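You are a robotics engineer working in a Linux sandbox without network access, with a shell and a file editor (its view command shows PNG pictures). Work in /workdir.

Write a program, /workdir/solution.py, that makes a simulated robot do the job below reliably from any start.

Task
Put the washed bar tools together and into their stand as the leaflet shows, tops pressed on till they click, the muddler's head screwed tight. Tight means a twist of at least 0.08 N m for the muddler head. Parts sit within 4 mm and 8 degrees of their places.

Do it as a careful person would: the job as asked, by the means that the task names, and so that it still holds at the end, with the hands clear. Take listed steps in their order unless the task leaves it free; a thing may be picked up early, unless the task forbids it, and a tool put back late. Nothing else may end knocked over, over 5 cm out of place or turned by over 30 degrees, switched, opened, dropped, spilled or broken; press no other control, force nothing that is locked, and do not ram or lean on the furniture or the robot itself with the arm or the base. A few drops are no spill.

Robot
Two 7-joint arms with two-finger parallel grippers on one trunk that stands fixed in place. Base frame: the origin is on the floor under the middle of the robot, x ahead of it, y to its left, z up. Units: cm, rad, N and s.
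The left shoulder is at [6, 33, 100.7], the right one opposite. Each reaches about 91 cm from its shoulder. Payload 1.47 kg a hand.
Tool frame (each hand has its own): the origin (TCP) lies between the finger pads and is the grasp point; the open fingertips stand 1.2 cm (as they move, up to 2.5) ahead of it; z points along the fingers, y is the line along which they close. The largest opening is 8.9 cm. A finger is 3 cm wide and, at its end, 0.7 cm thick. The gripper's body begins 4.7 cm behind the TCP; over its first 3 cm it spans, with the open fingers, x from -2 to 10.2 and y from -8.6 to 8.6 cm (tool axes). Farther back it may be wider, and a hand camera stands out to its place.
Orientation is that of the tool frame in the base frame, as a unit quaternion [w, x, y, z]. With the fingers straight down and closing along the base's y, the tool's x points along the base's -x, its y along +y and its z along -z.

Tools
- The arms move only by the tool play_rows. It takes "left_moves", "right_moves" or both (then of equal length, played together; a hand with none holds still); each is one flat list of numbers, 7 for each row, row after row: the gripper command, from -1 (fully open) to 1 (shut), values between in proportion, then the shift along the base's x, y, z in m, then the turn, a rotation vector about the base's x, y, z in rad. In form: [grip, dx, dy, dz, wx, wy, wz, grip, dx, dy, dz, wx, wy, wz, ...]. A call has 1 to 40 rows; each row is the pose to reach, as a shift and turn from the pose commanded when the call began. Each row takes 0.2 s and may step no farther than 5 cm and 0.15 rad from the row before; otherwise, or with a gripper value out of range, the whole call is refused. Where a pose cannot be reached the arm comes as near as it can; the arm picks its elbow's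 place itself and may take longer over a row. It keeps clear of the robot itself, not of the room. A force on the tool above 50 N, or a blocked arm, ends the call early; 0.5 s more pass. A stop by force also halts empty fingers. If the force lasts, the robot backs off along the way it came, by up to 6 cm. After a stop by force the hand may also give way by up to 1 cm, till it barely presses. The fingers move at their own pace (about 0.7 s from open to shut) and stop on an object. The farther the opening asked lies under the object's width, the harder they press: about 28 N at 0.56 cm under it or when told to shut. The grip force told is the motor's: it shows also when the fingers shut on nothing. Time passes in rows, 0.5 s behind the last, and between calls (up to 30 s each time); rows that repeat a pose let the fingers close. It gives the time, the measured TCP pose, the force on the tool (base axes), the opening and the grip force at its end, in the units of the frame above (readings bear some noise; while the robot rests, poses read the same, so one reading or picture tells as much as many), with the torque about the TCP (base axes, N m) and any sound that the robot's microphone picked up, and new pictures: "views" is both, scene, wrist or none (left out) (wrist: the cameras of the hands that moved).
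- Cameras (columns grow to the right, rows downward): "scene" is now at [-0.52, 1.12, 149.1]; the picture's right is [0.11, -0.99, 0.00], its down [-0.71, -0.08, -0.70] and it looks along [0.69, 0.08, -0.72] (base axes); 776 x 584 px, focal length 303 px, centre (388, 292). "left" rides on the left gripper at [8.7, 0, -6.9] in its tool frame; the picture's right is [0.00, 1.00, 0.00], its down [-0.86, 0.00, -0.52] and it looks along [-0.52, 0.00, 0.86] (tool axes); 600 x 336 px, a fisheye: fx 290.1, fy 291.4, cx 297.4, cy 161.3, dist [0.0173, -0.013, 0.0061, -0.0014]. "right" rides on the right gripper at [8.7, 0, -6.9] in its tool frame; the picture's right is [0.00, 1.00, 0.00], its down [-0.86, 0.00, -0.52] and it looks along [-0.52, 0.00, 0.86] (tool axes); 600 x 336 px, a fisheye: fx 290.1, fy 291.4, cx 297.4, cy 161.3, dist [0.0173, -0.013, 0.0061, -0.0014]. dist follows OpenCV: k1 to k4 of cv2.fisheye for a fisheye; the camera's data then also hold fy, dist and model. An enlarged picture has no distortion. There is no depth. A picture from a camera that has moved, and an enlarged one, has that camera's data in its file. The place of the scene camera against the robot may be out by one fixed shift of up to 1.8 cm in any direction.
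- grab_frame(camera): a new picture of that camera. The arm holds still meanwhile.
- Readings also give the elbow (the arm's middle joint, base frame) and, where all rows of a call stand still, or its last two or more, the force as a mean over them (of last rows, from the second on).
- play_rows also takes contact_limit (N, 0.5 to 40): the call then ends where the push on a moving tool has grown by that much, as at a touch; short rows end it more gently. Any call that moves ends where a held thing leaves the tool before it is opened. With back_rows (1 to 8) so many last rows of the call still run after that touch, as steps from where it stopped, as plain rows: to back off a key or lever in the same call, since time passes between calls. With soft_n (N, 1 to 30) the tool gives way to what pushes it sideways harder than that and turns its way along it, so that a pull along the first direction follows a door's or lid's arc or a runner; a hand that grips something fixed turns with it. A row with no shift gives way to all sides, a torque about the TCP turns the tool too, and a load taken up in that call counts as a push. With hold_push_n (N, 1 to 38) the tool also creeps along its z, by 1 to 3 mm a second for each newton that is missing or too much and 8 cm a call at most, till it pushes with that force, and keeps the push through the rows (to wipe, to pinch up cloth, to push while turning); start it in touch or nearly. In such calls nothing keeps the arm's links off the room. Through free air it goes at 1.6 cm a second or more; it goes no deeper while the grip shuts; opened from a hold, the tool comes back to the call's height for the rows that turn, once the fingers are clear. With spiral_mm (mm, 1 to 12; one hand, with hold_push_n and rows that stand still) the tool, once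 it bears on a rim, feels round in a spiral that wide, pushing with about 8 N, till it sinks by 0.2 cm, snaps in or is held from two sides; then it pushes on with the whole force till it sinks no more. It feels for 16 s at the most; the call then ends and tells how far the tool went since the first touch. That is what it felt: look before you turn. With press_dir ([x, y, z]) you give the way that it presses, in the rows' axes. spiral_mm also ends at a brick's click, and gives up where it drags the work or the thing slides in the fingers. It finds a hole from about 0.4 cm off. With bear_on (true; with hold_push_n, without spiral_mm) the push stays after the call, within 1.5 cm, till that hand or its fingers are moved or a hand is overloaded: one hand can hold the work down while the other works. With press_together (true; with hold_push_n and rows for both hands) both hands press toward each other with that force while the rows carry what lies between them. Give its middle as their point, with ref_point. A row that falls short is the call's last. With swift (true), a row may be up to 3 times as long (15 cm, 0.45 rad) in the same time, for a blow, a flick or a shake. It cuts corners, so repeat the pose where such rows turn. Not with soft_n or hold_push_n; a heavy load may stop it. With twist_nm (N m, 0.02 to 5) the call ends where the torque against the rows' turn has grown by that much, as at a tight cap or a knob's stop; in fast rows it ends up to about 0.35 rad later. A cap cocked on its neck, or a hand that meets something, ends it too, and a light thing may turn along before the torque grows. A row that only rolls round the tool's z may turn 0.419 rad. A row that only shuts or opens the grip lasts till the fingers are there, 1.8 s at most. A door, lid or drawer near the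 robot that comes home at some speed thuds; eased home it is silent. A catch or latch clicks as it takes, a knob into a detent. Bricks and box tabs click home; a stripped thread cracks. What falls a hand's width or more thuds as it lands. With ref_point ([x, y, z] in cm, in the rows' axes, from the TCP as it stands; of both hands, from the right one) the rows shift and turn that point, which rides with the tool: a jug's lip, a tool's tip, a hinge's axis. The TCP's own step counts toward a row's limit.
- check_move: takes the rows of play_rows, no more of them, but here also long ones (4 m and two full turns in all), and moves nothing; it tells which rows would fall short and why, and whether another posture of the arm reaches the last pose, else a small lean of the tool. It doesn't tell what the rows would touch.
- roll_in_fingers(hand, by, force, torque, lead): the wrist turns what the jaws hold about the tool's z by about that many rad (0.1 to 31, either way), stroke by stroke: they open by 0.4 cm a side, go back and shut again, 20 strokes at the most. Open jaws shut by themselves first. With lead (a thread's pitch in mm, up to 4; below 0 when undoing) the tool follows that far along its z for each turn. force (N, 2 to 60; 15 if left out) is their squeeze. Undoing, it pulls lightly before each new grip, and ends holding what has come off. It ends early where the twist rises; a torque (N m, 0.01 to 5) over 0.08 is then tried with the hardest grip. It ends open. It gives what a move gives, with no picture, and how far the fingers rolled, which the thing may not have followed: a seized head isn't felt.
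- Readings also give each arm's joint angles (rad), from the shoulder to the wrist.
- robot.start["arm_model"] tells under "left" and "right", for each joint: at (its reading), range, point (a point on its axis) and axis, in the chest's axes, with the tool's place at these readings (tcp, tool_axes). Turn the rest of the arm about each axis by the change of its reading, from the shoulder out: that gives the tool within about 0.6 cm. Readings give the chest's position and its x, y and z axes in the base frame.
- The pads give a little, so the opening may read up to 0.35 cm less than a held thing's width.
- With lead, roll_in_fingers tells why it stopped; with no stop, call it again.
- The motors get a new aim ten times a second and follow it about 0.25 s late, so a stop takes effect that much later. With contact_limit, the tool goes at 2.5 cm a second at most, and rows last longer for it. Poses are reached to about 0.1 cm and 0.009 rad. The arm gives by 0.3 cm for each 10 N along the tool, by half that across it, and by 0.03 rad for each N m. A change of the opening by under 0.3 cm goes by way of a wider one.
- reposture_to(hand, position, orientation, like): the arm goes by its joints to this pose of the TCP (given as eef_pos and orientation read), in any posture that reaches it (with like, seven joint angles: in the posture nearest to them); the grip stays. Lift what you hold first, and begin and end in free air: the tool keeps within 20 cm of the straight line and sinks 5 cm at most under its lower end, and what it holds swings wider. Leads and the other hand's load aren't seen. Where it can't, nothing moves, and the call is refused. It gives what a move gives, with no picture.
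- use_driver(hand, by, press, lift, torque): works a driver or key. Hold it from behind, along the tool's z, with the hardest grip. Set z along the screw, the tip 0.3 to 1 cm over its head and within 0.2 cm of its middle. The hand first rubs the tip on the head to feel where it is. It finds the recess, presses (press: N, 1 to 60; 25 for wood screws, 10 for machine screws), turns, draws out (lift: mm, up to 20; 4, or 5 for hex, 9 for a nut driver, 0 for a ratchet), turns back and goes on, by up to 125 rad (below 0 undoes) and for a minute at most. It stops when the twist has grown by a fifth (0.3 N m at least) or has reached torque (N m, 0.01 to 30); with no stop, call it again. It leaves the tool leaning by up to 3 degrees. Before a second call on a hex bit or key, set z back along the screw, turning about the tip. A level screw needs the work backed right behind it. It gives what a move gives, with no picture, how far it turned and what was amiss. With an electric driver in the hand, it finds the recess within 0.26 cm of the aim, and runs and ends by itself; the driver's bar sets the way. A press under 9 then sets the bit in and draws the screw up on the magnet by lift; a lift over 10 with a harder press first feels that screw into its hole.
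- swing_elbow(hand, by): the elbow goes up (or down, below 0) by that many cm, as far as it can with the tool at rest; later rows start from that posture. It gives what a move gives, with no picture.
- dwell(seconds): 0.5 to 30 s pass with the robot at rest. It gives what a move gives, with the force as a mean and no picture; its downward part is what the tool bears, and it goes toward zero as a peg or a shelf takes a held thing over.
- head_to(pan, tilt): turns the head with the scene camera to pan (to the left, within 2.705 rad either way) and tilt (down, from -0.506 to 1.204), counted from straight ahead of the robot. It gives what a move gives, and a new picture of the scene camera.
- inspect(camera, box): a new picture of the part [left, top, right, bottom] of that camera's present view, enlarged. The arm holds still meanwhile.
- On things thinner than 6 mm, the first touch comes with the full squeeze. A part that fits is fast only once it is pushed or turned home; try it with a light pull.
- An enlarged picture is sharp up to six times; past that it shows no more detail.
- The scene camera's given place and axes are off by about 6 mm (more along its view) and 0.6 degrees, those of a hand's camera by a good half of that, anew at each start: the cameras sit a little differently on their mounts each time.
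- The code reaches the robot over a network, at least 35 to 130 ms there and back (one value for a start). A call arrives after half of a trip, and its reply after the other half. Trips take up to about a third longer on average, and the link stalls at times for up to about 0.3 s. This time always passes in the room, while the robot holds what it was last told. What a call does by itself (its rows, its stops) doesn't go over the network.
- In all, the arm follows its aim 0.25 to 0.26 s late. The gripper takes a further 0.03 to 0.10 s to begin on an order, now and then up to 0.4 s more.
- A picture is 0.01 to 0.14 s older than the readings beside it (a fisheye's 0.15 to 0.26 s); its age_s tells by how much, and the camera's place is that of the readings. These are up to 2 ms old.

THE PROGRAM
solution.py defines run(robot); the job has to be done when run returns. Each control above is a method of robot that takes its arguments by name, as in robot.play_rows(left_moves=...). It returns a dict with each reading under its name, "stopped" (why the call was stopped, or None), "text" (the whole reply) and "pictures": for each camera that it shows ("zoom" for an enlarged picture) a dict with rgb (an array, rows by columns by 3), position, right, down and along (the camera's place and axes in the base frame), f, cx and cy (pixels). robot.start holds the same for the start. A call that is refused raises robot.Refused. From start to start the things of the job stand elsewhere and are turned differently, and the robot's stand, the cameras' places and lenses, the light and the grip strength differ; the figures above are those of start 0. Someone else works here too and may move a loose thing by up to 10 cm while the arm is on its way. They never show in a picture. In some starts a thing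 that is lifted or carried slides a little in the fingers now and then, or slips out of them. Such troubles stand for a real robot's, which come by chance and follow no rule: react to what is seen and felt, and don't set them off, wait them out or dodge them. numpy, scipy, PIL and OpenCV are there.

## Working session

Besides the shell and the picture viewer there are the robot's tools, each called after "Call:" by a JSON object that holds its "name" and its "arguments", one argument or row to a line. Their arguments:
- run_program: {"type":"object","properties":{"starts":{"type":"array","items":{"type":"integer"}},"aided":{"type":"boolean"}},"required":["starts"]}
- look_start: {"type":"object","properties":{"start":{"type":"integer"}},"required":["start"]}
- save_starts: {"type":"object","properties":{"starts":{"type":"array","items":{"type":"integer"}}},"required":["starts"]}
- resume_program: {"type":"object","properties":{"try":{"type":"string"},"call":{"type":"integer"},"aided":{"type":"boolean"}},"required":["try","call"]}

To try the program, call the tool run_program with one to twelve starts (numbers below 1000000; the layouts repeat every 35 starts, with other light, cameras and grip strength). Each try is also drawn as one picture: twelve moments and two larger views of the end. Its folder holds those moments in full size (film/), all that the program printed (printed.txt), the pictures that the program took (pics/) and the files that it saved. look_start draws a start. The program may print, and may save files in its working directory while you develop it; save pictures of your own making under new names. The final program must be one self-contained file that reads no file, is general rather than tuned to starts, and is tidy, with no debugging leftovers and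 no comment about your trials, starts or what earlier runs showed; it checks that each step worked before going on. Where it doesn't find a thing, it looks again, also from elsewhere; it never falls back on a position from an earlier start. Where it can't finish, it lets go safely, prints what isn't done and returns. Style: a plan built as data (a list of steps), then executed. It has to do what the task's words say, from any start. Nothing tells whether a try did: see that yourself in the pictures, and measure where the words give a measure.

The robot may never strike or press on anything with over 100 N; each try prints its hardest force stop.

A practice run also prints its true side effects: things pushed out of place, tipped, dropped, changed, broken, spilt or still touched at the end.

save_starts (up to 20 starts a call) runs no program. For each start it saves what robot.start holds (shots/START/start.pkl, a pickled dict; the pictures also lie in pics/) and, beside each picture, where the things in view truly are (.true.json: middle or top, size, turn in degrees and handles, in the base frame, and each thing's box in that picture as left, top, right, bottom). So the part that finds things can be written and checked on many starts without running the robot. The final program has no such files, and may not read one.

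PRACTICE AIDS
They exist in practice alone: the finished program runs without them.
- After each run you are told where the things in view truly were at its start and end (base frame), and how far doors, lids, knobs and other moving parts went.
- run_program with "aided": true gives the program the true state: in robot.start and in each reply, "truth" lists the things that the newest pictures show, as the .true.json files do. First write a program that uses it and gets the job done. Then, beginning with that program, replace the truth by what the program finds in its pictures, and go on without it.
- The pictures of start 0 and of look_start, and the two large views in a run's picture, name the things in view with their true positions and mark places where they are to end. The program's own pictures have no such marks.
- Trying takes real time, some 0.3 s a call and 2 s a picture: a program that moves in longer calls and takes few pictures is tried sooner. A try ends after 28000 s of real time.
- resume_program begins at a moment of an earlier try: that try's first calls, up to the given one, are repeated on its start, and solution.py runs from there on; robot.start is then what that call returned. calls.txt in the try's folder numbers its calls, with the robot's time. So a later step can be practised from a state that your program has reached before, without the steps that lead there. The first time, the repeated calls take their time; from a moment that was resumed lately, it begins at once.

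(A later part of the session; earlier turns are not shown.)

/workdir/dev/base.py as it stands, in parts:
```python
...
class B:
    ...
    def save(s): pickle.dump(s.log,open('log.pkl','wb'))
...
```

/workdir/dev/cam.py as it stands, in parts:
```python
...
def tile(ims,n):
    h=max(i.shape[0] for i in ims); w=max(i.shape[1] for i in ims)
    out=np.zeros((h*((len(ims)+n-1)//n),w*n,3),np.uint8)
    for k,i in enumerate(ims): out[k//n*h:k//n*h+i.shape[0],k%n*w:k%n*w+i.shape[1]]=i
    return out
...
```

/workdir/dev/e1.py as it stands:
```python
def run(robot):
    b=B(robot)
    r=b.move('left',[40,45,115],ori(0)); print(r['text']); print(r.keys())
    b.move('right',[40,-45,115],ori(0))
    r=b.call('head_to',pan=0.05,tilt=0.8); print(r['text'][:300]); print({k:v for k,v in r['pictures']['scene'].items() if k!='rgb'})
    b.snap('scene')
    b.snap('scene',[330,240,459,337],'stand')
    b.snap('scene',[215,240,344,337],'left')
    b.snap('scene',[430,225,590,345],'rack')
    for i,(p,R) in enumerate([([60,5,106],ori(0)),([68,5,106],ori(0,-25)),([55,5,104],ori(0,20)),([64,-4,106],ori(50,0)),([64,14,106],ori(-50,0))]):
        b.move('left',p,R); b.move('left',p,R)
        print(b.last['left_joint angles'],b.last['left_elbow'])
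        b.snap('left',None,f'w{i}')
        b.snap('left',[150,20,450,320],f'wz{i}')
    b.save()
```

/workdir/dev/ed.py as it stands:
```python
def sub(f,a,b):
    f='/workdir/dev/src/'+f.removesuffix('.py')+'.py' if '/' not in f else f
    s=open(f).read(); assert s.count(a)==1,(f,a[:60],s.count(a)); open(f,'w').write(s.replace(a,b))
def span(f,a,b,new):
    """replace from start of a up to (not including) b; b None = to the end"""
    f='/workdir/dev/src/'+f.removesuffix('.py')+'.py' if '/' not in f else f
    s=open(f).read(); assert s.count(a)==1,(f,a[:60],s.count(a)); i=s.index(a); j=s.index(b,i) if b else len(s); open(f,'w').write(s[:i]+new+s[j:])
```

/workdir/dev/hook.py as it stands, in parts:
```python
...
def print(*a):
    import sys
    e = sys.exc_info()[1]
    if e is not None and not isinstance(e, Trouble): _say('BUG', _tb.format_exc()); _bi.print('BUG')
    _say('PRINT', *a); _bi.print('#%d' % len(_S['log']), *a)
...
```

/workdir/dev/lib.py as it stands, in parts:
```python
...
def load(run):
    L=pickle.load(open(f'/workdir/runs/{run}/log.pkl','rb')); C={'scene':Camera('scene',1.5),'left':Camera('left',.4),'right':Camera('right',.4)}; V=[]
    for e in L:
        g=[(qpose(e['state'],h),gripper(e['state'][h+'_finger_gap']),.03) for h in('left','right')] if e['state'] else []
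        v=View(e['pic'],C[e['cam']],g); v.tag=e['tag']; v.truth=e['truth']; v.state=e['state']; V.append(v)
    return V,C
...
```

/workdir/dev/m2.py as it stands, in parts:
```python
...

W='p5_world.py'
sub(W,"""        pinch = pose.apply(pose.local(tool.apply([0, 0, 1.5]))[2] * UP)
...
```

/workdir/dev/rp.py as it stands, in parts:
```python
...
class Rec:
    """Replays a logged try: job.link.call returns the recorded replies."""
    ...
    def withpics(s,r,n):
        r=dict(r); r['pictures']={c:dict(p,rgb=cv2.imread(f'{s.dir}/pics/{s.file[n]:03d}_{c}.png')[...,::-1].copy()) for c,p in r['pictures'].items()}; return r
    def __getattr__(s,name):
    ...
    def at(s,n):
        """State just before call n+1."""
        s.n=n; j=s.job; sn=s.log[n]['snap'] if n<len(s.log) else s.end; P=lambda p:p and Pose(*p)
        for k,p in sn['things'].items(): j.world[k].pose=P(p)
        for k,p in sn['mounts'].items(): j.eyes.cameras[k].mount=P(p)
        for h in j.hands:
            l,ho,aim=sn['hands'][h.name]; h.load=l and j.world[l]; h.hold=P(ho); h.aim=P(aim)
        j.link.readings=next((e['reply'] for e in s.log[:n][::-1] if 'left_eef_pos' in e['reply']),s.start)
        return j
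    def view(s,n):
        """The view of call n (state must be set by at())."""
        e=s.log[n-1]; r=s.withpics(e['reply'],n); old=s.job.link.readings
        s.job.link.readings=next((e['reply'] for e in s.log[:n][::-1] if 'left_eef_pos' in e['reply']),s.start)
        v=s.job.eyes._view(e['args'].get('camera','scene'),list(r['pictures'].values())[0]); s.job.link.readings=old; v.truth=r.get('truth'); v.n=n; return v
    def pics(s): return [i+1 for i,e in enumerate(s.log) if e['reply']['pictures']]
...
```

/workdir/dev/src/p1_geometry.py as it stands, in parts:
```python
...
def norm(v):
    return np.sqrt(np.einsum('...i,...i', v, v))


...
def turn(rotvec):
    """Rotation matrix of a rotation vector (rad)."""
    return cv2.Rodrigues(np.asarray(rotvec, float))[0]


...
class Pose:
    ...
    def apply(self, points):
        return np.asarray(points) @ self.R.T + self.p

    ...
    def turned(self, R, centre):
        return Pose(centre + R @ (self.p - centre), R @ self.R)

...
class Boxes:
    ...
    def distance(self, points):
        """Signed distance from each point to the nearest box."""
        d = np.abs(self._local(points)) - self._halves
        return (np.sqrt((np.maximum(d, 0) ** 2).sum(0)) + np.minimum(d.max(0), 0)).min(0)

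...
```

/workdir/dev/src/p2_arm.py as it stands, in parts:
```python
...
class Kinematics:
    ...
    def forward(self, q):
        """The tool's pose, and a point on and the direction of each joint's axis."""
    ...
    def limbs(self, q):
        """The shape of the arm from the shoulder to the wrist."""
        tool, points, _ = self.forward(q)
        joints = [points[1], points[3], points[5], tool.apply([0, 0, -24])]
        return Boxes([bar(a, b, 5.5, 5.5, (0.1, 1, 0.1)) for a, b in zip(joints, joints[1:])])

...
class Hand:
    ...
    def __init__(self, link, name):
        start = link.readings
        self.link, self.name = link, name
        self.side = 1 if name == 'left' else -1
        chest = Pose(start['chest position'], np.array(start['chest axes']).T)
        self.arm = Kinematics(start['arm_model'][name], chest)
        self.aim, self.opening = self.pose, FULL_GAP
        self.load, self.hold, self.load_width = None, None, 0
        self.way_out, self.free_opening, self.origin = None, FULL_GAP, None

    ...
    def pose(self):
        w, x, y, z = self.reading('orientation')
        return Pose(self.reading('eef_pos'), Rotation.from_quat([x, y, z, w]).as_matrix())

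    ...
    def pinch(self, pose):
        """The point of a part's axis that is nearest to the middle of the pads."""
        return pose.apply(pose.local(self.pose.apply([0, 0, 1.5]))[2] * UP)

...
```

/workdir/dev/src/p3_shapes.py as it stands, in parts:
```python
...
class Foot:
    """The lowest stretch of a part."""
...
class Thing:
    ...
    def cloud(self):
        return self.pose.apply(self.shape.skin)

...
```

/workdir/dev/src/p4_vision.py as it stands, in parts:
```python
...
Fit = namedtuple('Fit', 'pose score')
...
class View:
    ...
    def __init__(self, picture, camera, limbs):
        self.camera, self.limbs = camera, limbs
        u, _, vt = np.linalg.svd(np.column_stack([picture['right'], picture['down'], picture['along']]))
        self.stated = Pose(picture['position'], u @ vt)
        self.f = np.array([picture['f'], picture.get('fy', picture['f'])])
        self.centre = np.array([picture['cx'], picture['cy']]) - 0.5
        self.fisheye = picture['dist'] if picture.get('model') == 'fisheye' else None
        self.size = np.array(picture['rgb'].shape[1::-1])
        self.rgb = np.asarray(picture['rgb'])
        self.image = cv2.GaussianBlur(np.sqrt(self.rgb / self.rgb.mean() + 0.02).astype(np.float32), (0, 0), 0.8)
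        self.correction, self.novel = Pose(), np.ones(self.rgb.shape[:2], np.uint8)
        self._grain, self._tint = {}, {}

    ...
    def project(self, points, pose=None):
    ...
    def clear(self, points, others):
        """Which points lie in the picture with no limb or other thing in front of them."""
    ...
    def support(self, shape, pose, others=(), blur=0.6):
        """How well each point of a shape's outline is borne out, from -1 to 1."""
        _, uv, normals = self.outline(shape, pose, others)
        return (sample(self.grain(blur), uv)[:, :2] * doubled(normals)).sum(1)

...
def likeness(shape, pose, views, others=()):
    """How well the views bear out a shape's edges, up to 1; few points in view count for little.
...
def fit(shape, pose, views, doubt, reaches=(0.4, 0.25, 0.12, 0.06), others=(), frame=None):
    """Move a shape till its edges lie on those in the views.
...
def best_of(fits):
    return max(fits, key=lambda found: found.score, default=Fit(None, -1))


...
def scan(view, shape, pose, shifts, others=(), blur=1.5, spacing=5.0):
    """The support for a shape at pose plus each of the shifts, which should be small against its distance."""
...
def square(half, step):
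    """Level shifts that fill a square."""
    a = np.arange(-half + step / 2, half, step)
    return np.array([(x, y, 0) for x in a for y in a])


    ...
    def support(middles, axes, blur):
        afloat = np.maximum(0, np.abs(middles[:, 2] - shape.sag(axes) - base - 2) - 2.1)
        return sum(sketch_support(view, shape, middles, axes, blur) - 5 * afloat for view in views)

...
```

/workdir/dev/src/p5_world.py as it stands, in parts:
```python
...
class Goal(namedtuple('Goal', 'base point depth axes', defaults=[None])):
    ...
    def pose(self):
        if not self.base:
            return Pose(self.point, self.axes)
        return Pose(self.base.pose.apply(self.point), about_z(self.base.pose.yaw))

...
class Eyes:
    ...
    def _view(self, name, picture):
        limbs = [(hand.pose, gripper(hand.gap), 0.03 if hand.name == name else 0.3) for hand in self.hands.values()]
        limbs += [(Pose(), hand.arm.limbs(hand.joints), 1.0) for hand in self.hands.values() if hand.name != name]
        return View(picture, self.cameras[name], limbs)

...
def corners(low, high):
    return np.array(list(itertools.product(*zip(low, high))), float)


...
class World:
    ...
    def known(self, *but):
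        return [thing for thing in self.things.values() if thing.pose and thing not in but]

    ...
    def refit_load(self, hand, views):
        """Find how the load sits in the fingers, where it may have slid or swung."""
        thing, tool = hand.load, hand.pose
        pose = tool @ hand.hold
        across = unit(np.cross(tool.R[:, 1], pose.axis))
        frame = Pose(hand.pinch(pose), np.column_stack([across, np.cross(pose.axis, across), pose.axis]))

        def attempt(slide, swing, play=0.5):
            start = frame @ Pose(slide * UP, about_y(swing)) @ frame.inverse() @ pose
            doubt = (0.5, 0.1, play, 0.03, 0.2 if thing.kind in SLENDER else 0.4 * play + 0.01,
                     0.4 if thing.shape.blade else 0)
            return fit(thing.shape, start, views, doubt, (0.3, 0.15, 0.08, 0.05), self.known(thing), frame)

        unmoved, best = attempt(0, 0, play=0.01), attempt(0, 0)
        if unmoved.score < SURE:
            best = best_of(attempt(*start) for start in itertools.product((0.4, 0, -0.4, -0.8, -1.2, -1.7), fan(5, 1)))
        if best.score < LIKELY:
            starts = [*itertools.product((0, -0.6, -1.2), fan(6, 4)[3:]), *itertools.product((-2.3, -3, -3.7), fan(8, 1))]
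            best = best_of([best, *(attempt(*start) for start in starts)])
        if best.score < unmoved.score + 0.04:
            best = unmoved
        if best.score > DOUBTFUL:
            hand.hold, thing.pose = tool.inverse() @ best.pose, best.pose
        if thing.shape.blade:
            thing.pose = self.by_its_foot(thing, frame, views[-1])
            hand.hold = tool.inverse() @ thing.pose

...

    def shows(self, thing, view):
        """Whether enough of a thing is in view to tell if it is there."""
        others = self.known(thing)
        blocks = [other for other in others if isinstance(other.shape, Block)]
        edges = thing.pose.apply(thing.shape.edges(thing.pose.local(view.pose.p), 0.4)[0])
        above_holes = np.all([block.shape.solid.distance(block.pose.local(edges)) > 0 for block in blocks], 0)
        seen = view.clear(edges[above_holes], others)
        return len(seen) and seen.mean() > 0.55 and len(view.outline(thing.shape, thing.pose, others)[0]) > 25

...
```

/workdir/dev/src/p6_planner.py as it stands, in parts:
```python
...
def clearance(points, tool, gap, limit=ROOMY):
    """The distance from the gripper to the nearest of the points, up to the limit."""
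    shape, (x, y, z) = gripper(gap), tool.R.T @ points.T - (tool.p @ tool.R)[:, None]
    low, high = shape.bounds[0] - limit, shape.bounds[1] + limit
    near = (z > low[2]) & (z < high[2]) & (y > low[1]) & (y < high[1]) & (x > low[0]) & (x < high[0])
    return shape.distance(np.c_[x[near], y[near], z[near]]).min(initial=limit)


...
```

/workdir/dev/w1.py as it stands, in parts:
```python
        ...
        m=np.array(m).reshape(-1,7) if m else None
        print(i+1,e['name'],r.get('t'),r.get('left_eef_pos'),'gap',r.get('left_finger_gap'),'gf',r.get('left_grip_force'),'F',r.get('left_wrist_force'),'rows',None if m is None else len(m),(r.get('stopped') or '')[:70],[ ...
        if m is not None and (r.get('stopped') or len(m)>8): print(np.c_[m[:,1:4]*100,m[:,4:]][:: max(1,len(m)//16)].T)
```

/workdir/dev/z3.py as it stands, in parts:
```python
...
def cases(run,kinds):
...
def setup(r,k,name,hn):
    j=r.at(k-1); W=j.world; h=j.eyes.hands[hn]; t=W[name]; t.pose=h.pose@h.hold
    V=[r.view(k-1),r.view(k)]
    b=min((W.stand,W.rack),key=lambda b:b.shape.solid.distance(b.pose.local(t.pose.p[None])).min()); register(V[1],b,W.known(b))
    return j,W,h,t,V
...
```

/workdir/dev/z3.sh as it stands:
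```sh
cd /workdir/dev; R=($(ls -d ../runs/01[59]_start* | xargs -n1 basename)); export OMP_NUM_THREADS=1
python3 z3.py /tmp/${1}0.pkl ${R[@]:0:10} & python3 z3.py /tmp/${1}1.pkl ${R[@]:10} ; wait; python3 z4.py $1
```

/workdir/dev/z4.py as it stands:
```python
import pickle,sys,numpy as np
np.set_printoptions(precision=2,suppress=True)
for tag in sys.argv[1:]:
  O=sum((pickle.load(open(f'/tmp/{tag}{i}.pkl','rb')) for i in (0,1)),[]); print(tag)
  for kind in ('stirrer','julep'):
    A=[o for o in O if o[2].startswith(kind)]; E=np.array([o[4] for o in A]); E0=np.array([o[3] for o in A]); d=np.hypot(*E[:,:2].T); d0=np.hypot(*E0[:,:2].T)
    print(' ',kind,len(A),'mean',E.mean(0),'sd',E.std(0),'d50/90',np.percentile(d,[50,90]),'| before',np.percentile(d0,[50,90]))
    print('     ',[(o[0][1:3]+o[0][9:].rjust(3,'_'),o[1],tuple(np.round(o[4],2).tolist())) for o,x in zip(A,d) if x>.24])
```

View /tmp/a.png

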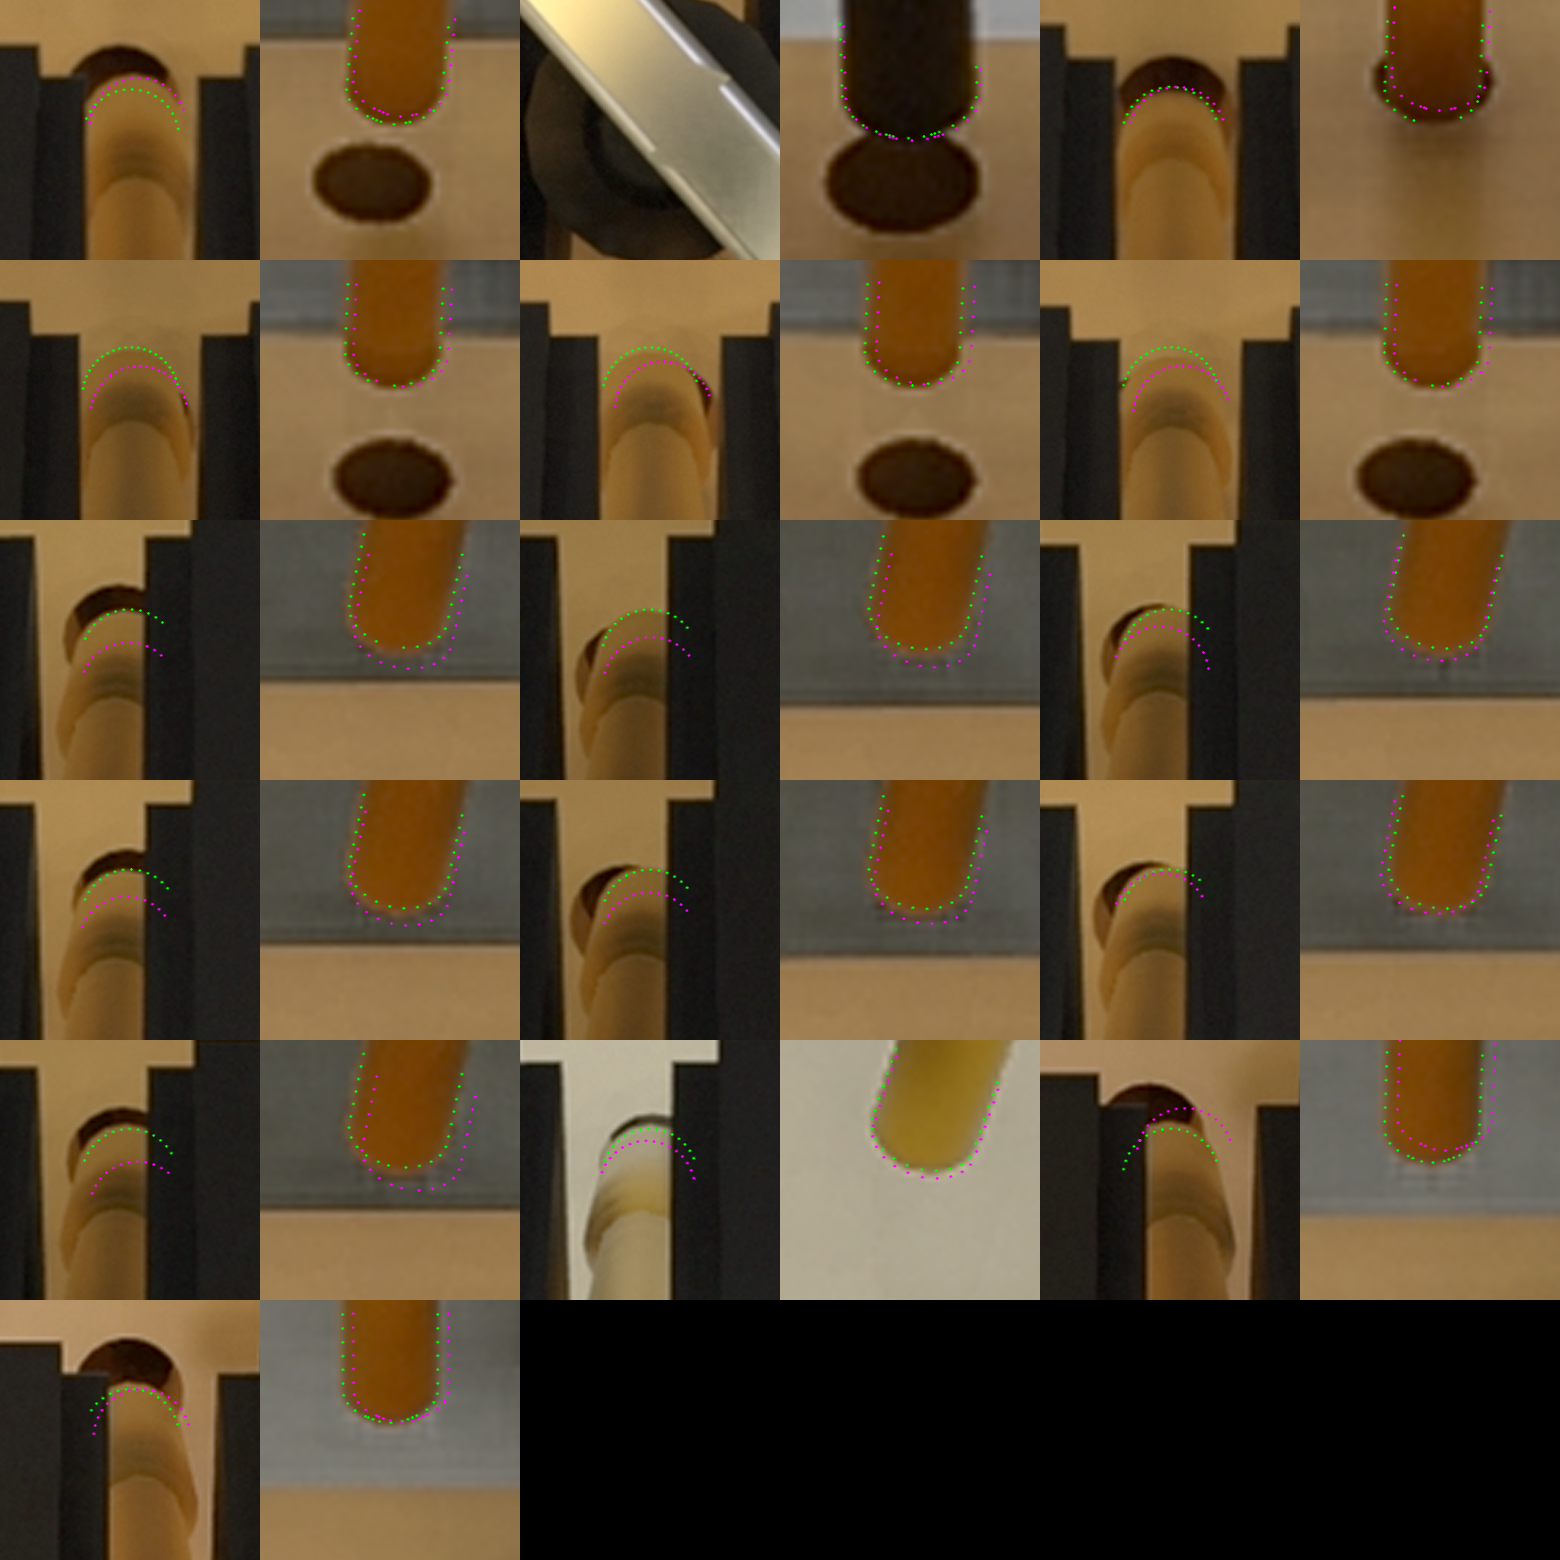

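```bash
cd /workdir/dev; cat > z6.py <<'E'
from z3 import *
import lib
of=lib.fit; L=[]
def f2(shape,pose,views,doubt,*a,**k):
    r=of(shape,pose,views,doubt,*a,**k); L.append((shape,r,doubt)); return r
lib.fit=f2
for run,ks in eval(sys.argv[1]):
  for r,k,name,hn,foot in cases(run,('stirrer','julep')):
    if k in ks:
        j,W,h,t,V=setup(r,k,name,hn); L.clear(); W.refit_load(h,V); tr=h.pose.apply(foot); print(run,k,name,len(L),t.pose.p-tr, j.eyes.cameras[hn].mount.p)
        for s,x,d in [L[0]]+sorted(L[1:-1],key=lambda e:-e[1].score)[:5]+[L[-1]]:
            print('   %.2f'%x.score,x.pose.p-tr,'tilt %.1f'%x.pose.tilt,['%.2f/%d'%(v.support(t.shape,x.pose,W.known(t)).mean(),len(v.support(t.shape,x.pose,W.known(t)))) for v in V],['%.2f'%(v.support(Foot(t.shape,1),x.pose,W.known(t)).mean()) for v in V])
E
OMP_NUM_THREADS=1 python3 z6.py "[('019_start10',(230,)),('015_start13',(253,)),('019_start41',(258,)),('015_start16',(232,))]"
```

```text
019_start10 230 stirrer 1 21 [ 0.483  0.04  -0.451] [-0.204 -0.137 -0.174]
   0.58 [0.184 0.041 1.073] tilt 0.6 ['0.40/279', '0.79/105'] ['0.95', '0.41']
   0.67 [ 0.192  0.06  -0.456] tilt 0.5 ['0.51/263', '0.86/120'] ['0.55', '0.60']
   0.66 [ 0.058  0.053 -0.057] tilt 0.6 ['0.44/310', '0.93/118'] ['0.95', '0.90']
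   0.63 [-0.597  0.123  0.157] tilt 4.0 ['0.42/266', '0.86/116'] ['0.83', '0.54']
   0.60 [0.102 0.049 0.327] tilt 0.5 ['0.39/311', '0.83/112'] ['0.95', '0.48']
   0.58 [0.134 0.044 0.619] tilt 0.6 ['0.40/307', '0.80/111'] ['0.95', '0.41']
   0.77 [ 0.483  0.04  -0.451] tilt 1.4 ['0.42/264', '0.91/120'] ['0.02', '0.89']
015_start13 253 stirrer 2 3 [-0.267  0.069 -0.016] [-0.    -0.006  0.352]
   0.85 [-0.125  0.032 -0.016] tilt 0.1 ['0.77/310', '0.93/120'] ['0.95', '0.87']
   0.85 [-0.128  0.03  -0.043] tilt 0.1 ['0.77/303', '0.94/120'] ['0.95', '0.90']
   0.79 [-0.267  0.069 -0.016] tilt 0.8 ['0.58/339', '0.95/119'] ['0.31', '0.93']
019_start41 258 stirrer 1 3 [-0.218 -0.11  -0.014] [0.    0.249 0.061]
   0.81 [-0.136 -0.107 -0.014] tilt 0.6 ['0.71/326', '0.93/106'] ['0.79', '0.89']
   0.82 [-0.143 -0.104  0.01 ] tilt 0.5 ['0.72/326', '0.93/105'] ['0.82', '0.88']
   0.79 [-0.218 -0.11  -0.014] tilt 0.1 ['0.56/323', '0.93/106'] ['0.71', '0.91']
015_start16 232 stirrer 1 21 [-0.012  0.055 -0.15 ] [-0.05  -0.252 -0.152]
   0.56 [0.401 0.017 1.43 ] tilt 2.6 ['0.39/421', '0.76/91'] ['0.92', '0.51']
   0.74 [-0.167  0.043 -0.151] tilt 1.5 ['0.61/349', '0.89/108'] ['0.63', '0.67']
   0.65 [ 0.974  0.033 -0.347] tilt 4.3 ['0.43/393', '0.93/95'] ['nan', '0.99']
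   0.60 [-0.531  0.094  0.425] tilt 2.8 ['0.34/339', '0.91/109'] ['0.72', '0.83']
   0.60 [0.334 0.036 0.747] tilt 2.0 ['0.39/368', '0.85/99'] ['0.89', '0.63']
   0.59 [0.385 0.025 1.181] tilt 2.2 ['0.42/417', '0.81/93'] ['0.92', '0.56']
   0.61 [-0.012  0.055 -0.15 ] tilt 0.8 ['0.52/368', '0.92/107'] ['0.89', '0.81']/workdir/dev/z6.py:12: RuntimeWarning: Mean of empty slice.
  print('   %.2f'%x.score,x.pose.p-tr,'tilt %.1f'%x.pose.tilt,['%.2f/%d'%(v.support(t.shape,x.pose,W.known(t)).mean(),len(v.support(t.shape,x.pose,W.known(t)))) for v in V],['%.2f'%(v.support(Foot(t.shape,1),x.pose,W.known(t)).mean()) for v in V])
numpy/_core/_methods.py:144: RuntimeWarning: invalid value encountered in scalar divide
  ret = ret.dtype.type(ret / rcount)
```

```bash
cd /workdir/dev; cat > _e.py <<'E'
from ed import *
sub('p5_world','''            return fit(thing.shape, start, views, doubt, (0.3, 0.15, 0.08, 0.05), self.known(thing), frame)
''','''            found = fit(thing.shape, start, views, doubt, (0.3, 0.15, 0.08, 0.05), self.known(thing), frame)
            return self.by_its_foot(thing, found.pose, frame, views) if thing.shape.blade else found
''')
span('p5_world','''        if thing.shape.blade:
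            thing.pose = self.by''','    def shows(','''
    def by_its_foot(self, thing, pose, pinch, views):
        """A load's fit with its foot counting for half, as a blade near the hand's lens outweighs all else."""
        foot, others, shifts, head = Foot(thing.shape, 1.0), self.known(thing), square(0.6, 0.04), views[-1]
        scores = scan(head, foot, pose, shifts, others, blur=0.6, spacing=1) - 0.3 * norm(shifts) ** 2
        lever = pose.p - pinch.p
        start = pose.turned(turn(np.cross(lever, shifts[scores.argmax()]) / (lever @ lever)), pinch.p)
        swung = fit(foot, start, [head], (0, 0, 0, 0.1, 0.1, 0), (0.12, 0.08), others, pinch).pose
        return best_of(Fit(p, np.mean([likeness(shape, p, views, others) for shape in (thing.shape, foot)]))
                       for p in (pose, swung))

''')
E
python3 _e.py && time bash z3.sh new
```

```text
new
  stirrer 81 mean [0.02 0.   0.01] sd [0.12 0.07 0.07] d50/90 [0.1  0.21] | before [0.14 0.26]
      [('19_17', 254, (0.27, -0.01, -0.03)), ('19_17', 941, (-0.41, 0.21, 0.41)), ('19_17', 1163, (0.27, 0.06, -0.01)), ('19_17', 1173, (0.25, 0.05, -0.02))]
  julep 24 mean [ 0.02 -0.   -0.  ] sd [0.08 0.05 0.06] d50/90 [0.06 0.12] | before [0.1  0.21]
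      [('15_11', 223, (0.32, 0.11, -0.27))]
real	1m53.936s
user	2m28.914s
sys	0m3.207s
```

```bash
cd /workdir/dev; cat > z7.py <<'E'
from rp import *
r=Rec('019_start39')
for n in range(352,364):
    e=r.log[n-1]; R=e['reply']; print(n,e['name'],{a:b for a,b in e['args'].items() if 'moves' not in a and a not in('position','orientation','like')},R.get('left_eef_pos'),R.get('left_elbow'),R.get('left_joint angles'),R.get('left_wrist_force'))
print(r.log[361]['reply']['text'][:900]); print(r.log[361]['args'])
j=r.at(362); h=j.hands[0]; _,pts,_=h.arm.forward(h.joints); print(pts); L=h.arm.limbs(h.joints)
for t in j.world.known(): print(t.name,t.pose.p,round(L.distance(t.cloud()).min(),1),round(clearance(t.cloud(),h.pose,h.gap,30),1))
ims=[]
for n in [n for n in r.pics() if 348<=n<=366]:
    v=r.view(n); im=gam(v.rgb,.7); s=520/max(im.shape[:2]); im=cv2.resize(im,None,fx=s,fy=s,interpolation=cv2.INTER_AREA); cv2.putText(im,str(n),(2,12),0,.5,(255,255,0)); ims.append(im)
save(tile(ims,3))
E
OMP_NUM_THREADS=1 python3 z7.py
```

```text
352 play_rows {} [89.67, 25.55, 99.69] [33.38, 33.12, 112.36] [-0.019, 1.005, 0.103, 0.752, 0.421, 0.73, -0.742] [-0.3, -0.6, -0.5]
353 dwell {'seconds': 0.5} [89.67, 25.55, 99.73] [33.38, 33.12, 112.36] [-0.019, 1.005, 0.103, 0.752, 0.419, 0.731, -0.74] [0.8, 0.8, -1.2]
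354 grab_frame {'camera': 'left'} None None None None
355 play_rows {'contact_limit': 4} [89.6, 25.45, 93.6] [33.91, 32.92, 111.36] [-0.033, 1.026, 0.143, 0.885, 0.452, 0.586, -0.824] [0.1, -1.1, 0.1]
356 dwell {'seconds': 0.5} [89.6, 25.45, 93.6] [33.91, 32.92, 111.36] [-0.033, 1.026, 0.143, 0.885, 0.452, 0.586, -0.824] [-0.1, 0.4, 1.2]
357 inspect {'camera': 'left', 'box': [240, 177, 360, 297]} None None None None
358 dwell {'seconds': 0.5} [89.6, 25.45, 93.6] [33.91, 32.92, 111.36] [-0.033, 1.026, 0.143, 0.885, 0.452, 0.586, -0.824] [-1.1, 0.7, -0.3]
359 grab_frame {'camera': 'left'} None None None None
360 play_rows {} [89.54, 25.34, 93.6] [33.77, 33.25, 111.68] [-0.033, 1.023, 0.145, 0.894, 0.454, 0.581, -0.826] [0.0, 0.3, -0.6]
361 play_rows {'contact_limit': 4} [89.85, 25.56, 88.94] [34.28, 33.23, 109.95] [-0.047, 1.086, 0.188, 0.925, 0.473, 0.466, -0.901] [0.3, 0.0, -0.7]
362 play_rows {} [90.15, 25.61, 89.58] [34.09, 33.22, 109.92] [-0.054, 1.077, 0.206, 0.942, 0.476, 0.429, -0.923] [0.4, 0.7, -0.8]
363 play_rows {} [90.14, 25.59, 89.58] [34.09, 33.22, 109.92] [-0.054, 1.077, 0.206, 0.942, 0.476, 0.429, -0.923] [-0.4, 0.1, -0.9]
t: 632.8
left_eef_pos: [90.15, 25.61, 89.58]
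left_orientation: [0.09, 0.883, -0.241, 0.393]
left_wrist_force: [0.4, 0.7, -0.8]
left_torque: [0.02, 0.05, 0.0]
left_finger_gap: 5.56
left_grip_force: 0.1
left_joint angles: [-0.054, 1.077, 0.206, 0.942, 0.476, 0.429, -0.923]
left_elbow: [34.09, 33.22, 109.92]
right_eef_pos: [38.02, -48.0, 114.02]
right_orientation: [-0.023, 0.962, 0.085, 0.257]
right_wrist_force: [0.2, 0.8, 0.1]
right_torque: [0.0, 0.0, -0.02]
right_finger_gap: 5.12
right_grip_force: 0.0
right_joint angles: [-0.087, -0.798, -0.368, 2.33, 0.023, 1.131, -0.592]
right_elbow: [-11.65, -33.57, 124.86]
left joints allow a turn about the tool's z of: [2.618, -4.189]
the left forearm leant on something, up to 50 N
chest position: [-0.02, 0.0, 100.69]
chest axes: [[1.0, 0.0, 0.0], [0.0, 1.0, 0.0], [0.0, 0.0, 1.0]]
head pan, tilt: [-0.002, 0.749]
hardest press of base, trunk or arm so
{'left_moves': [-0.2584269662921348, -0.0034353419244382622, -0.0021838887718978483, -0.014610066567747423, 0.0, 0.0, 0.0]}
[[  5.987  32.999 100.69 ]
 [  5.987  32.999 100.69 ]
 [ 31.748  34.38  114.574]
 [ 34.24   33.441 110.046]
 [ 68.434  30.542 102.618]
 [ 68.434  30.542 102.618]
 [ 80.396  30.801  99.648]]
stand [71.148 -3.199 84.   ] 22.0 15.9
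rack [ 75.83  -29.971  83.8  ] 51.7 30.0
body [74.666  3.948 80.8  ] 20.8 16.2
top [74.417  3.888 89.698] 20.5 16.2
cap [74.47   3.856 93.397] 20.7 17.3
bottle [89.962 25.051 80.   ] 16.0 0.5
handle [71.159 -9.674 80.8  ] 34.8 30.0
head [54.938 29.463 80.   ] 16.3 23.8
reamer [ 71.047 -15.522  80.8  ] 40.3 30.0
large thimble [58.292 -7.967 80.   ] 34.4 30.0
small thimble [65.978 26.978 80.   ] 11.3 13.9
stirrer 1 [77.094 -9.941 80.8  ] 35.0 30.0
stirrer 2 [ 77.12  -15.378  80.8  ] 40.4 30.0
julep [77.185 -3.163 80.8  ] 27.5 22.1
pourer [ 53.848 -26.229  82.5  ] 53.6 30.0
pick 1 [ 58.982 -26.261  80.6  ] 52.7 30.0
pick 2 [ 58.875 -33.237  80.6  ] 59.5 30.0
pick 3 [ 64.499 -26.294  80.604] 52.3 30.0
pick 4 [ 64.269 -33.333  80.6  ] 59.3 30.0
red syrup [66.285 35.243 80.   ] 1.8 8.3
green syrup [57.603 37.665 80.   ] 4.3 14.1
carafe [90.983 12.014 80.   ] 15.5 4.4
kettle [ 96.516 -13.605  80.   ] 39.4 27.3
cup 1 [ 63.178 -59.377  80.   ] 80.4 30.0
cup 2 [ 81.301 -54.878  80.   ] 76.6 30.0
```

View /tmp/a.png

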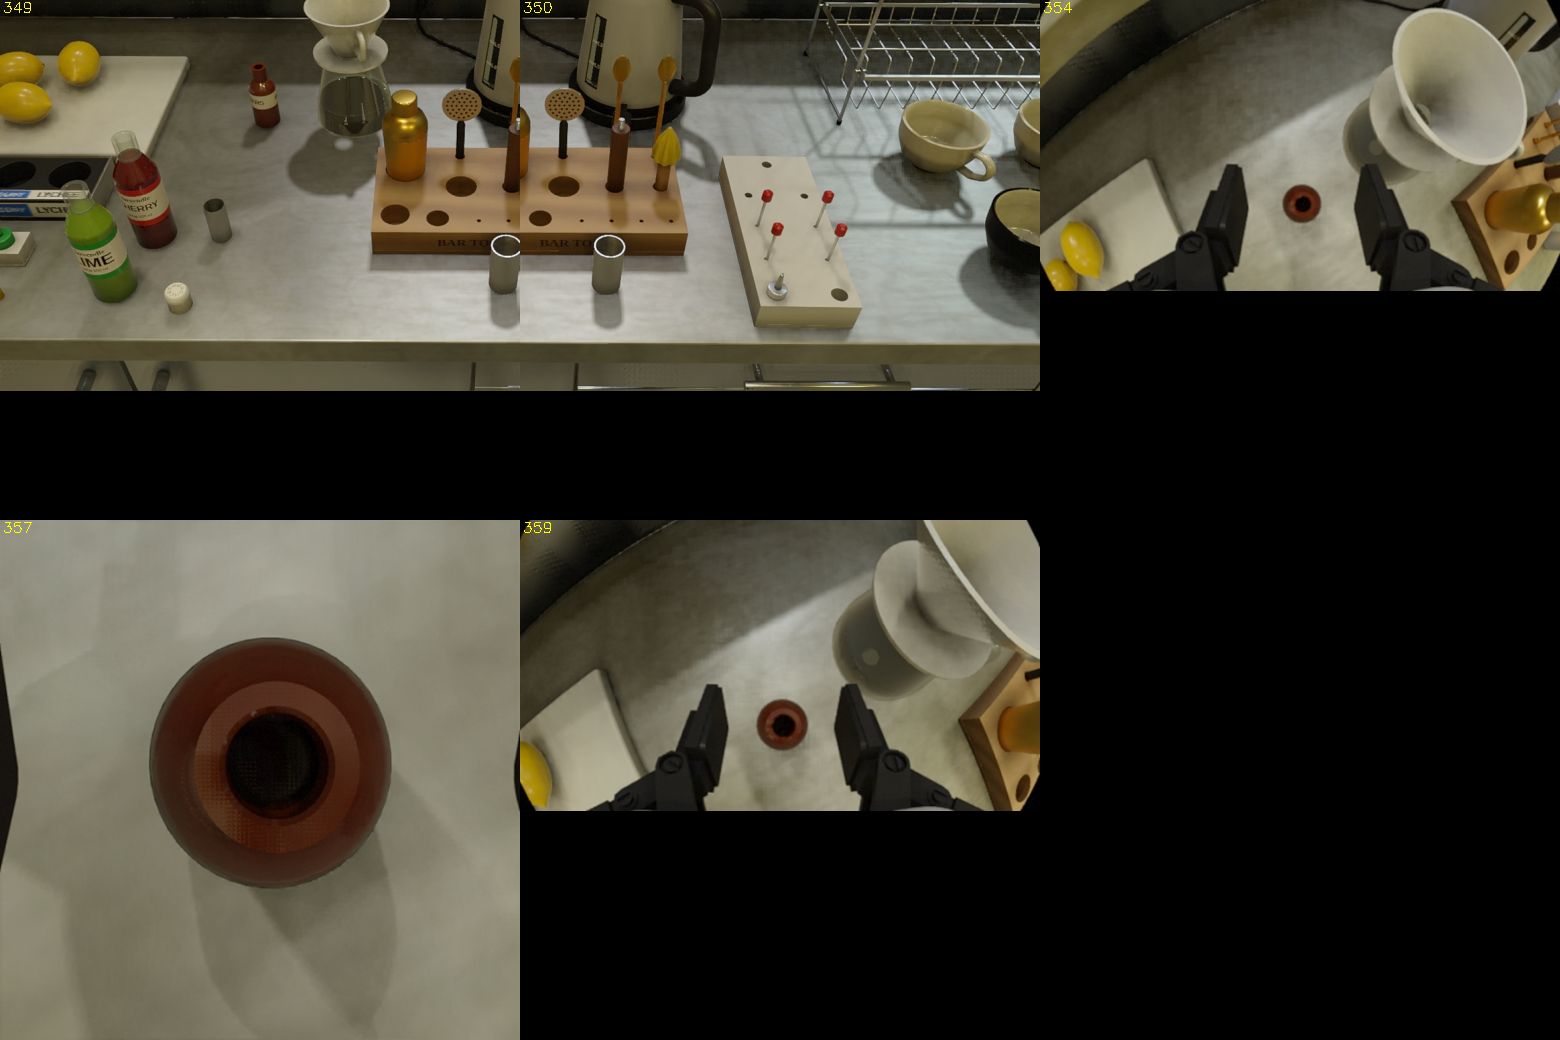

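```bash
cd /workdir/dev; cat > z8.py <<'E'
from rp import *
r=Rec('019_start39'); print(r.log[361]['reply']['text'][880:1300]); print(r.log[-1]['reply']['text'][-500:])
m=r.start['arm_model']['left']; print({k:np.array(v) for k,v in m.items()})
ims=[]
def ov(v,j,sc=1.3):
    im=cv2.resize(gam(v.rgb,.7),None,fx=sc,fy=sc)
    for h in j.hands:
        L=h.arm.limbs(h.joints); _,pts,ax=h.arm.forward(h.joints)
        for c,A,hf in zip(L.centres,L.axes,L.halves):
            uv=v.project(c+corners(-hf,hf)@A.T)*sc; cv2.polylines(im,[cv2.convexHull(uv.astype(np.int32))],True,(0,255,0),1)
        for i in (3,4,5,6):
            a,b=(v.project(np.array([pts[i]-8*ax[i],pts[i]+8*ax[i]]))*sc).astype(int); cv2.arrowedLine(im,tuple(a),tuple(b),(255,0,255),1,tipLength=.08); cv2.putText(im,str(i),tuple(b),0,.5,(255,255,0))
    return im
for run in ('019_start39','019_start43'):
    r=Rec(run); j=r.at(0); v=j.eyes._view('scene',r.start['pictures']['scene']); ims.append(ov(v,j,2)[100:800])
save(tile(ims,1))
E
OMP_NUM_THREADS=1 python3 z8.py; grep -c . /dev/null; python3 - <<'E'
import pickle,glob,re
for f in sorted(glob.glob('/workdir/runs/01[35789]_start*/log.pkl')):
    L=pickle.load(open(f,'rb'))['log']
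    m=[(i+1,l) for i,e in enumerate(L) for l in e['reply']['text'].splitlines() if 'leant' in l or 'brushed' in l]
    if m: print(f.split('/')[3],len(m),m[:3])
E
```

```text
ase, trunk or arm so far: 49 N
stops so far: 1
stopped in row 1 (left hand): the arm was blocked (forearm on something outside); the commanded pose is now the measured one
: [38.12, -47.92, 114.03]
right_orientation: [-0.024, 0.962, 0.086, 0.259]
right_wrist_force: [0.1, 1.1, -0.3]
right_torque: [0.01, -0.02, -0.03]
right_finger_gap: 3.05
right_grip_force: 0.0
right_joint angles: [-0.103, -0.794, -0.358, 2.332, 0.038, 1.126, -0.606]
right_elbow: [-11.68, -33.04, 124.71]
chest position: [-0.02, 0.0, 100.69]
chest axes: [[1.0, 0.0, 0.0], [0.0, 1.0, 0.0], [0.0, 0.0, 1.0]]
head pan, tilt: [-0.002, 0.749]
hardest press of base, trunk or arm so far: 49 N
stops so far: 1
{'at': array([ 0.879, -0.288, -0.211,  1.925, -0.06 ,  1.498, -2.461]), 'range': array([[-3.054,  3.054],
       [-2.025,  2.059],
       [-3.054,  3.054],
       [-0.052,  3.159],
       [-3.054,  3.054],
       [-1.658,  3.107],
       [-3.054,  3.054]]), 'point': array([[ 6.  , 33.  ,  0.  ],
       [ 6.  , 33.  ,  0.  ],
       [ 0.69, 39.41, 28.09],
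       [ 4.68, 36.32, 29.55],
       [31.94, 14.82, 34.79],
       [31.94, 14.82, 34.79],
       [37.85, 10.03, 25.09]]), 'axis': array([[ 0.   ,  0.   , -1.   ],
       [ 0.77 ,  0.637,  0.   ],
       [ 0.181, -0.219, -0.959],
       [ 0.625,  0.778, -0.059],
       [-0.775,  0.628,  0.072],
       [ 0.63 ,  0.777,  0.   ],
       [-0.   , -0.   ,  1.   ]]), 'slides': array([False, False, False, False, False, False, False]), 'tcp': array([37.85, 10.04, 10.11]), 'tool_axes': array([[-1.,  0., -0.],
       [ 0.,  1.,  0.],
       [ 0.,  0., -1.]])}
0
019_start39 4 [(361, 'the left forearm leant on something, up to 22 N'), (362, 'the left forearm leant on something, up to 50 N'), (363, 'the left forearm leant on something, up to 5 N')]
```

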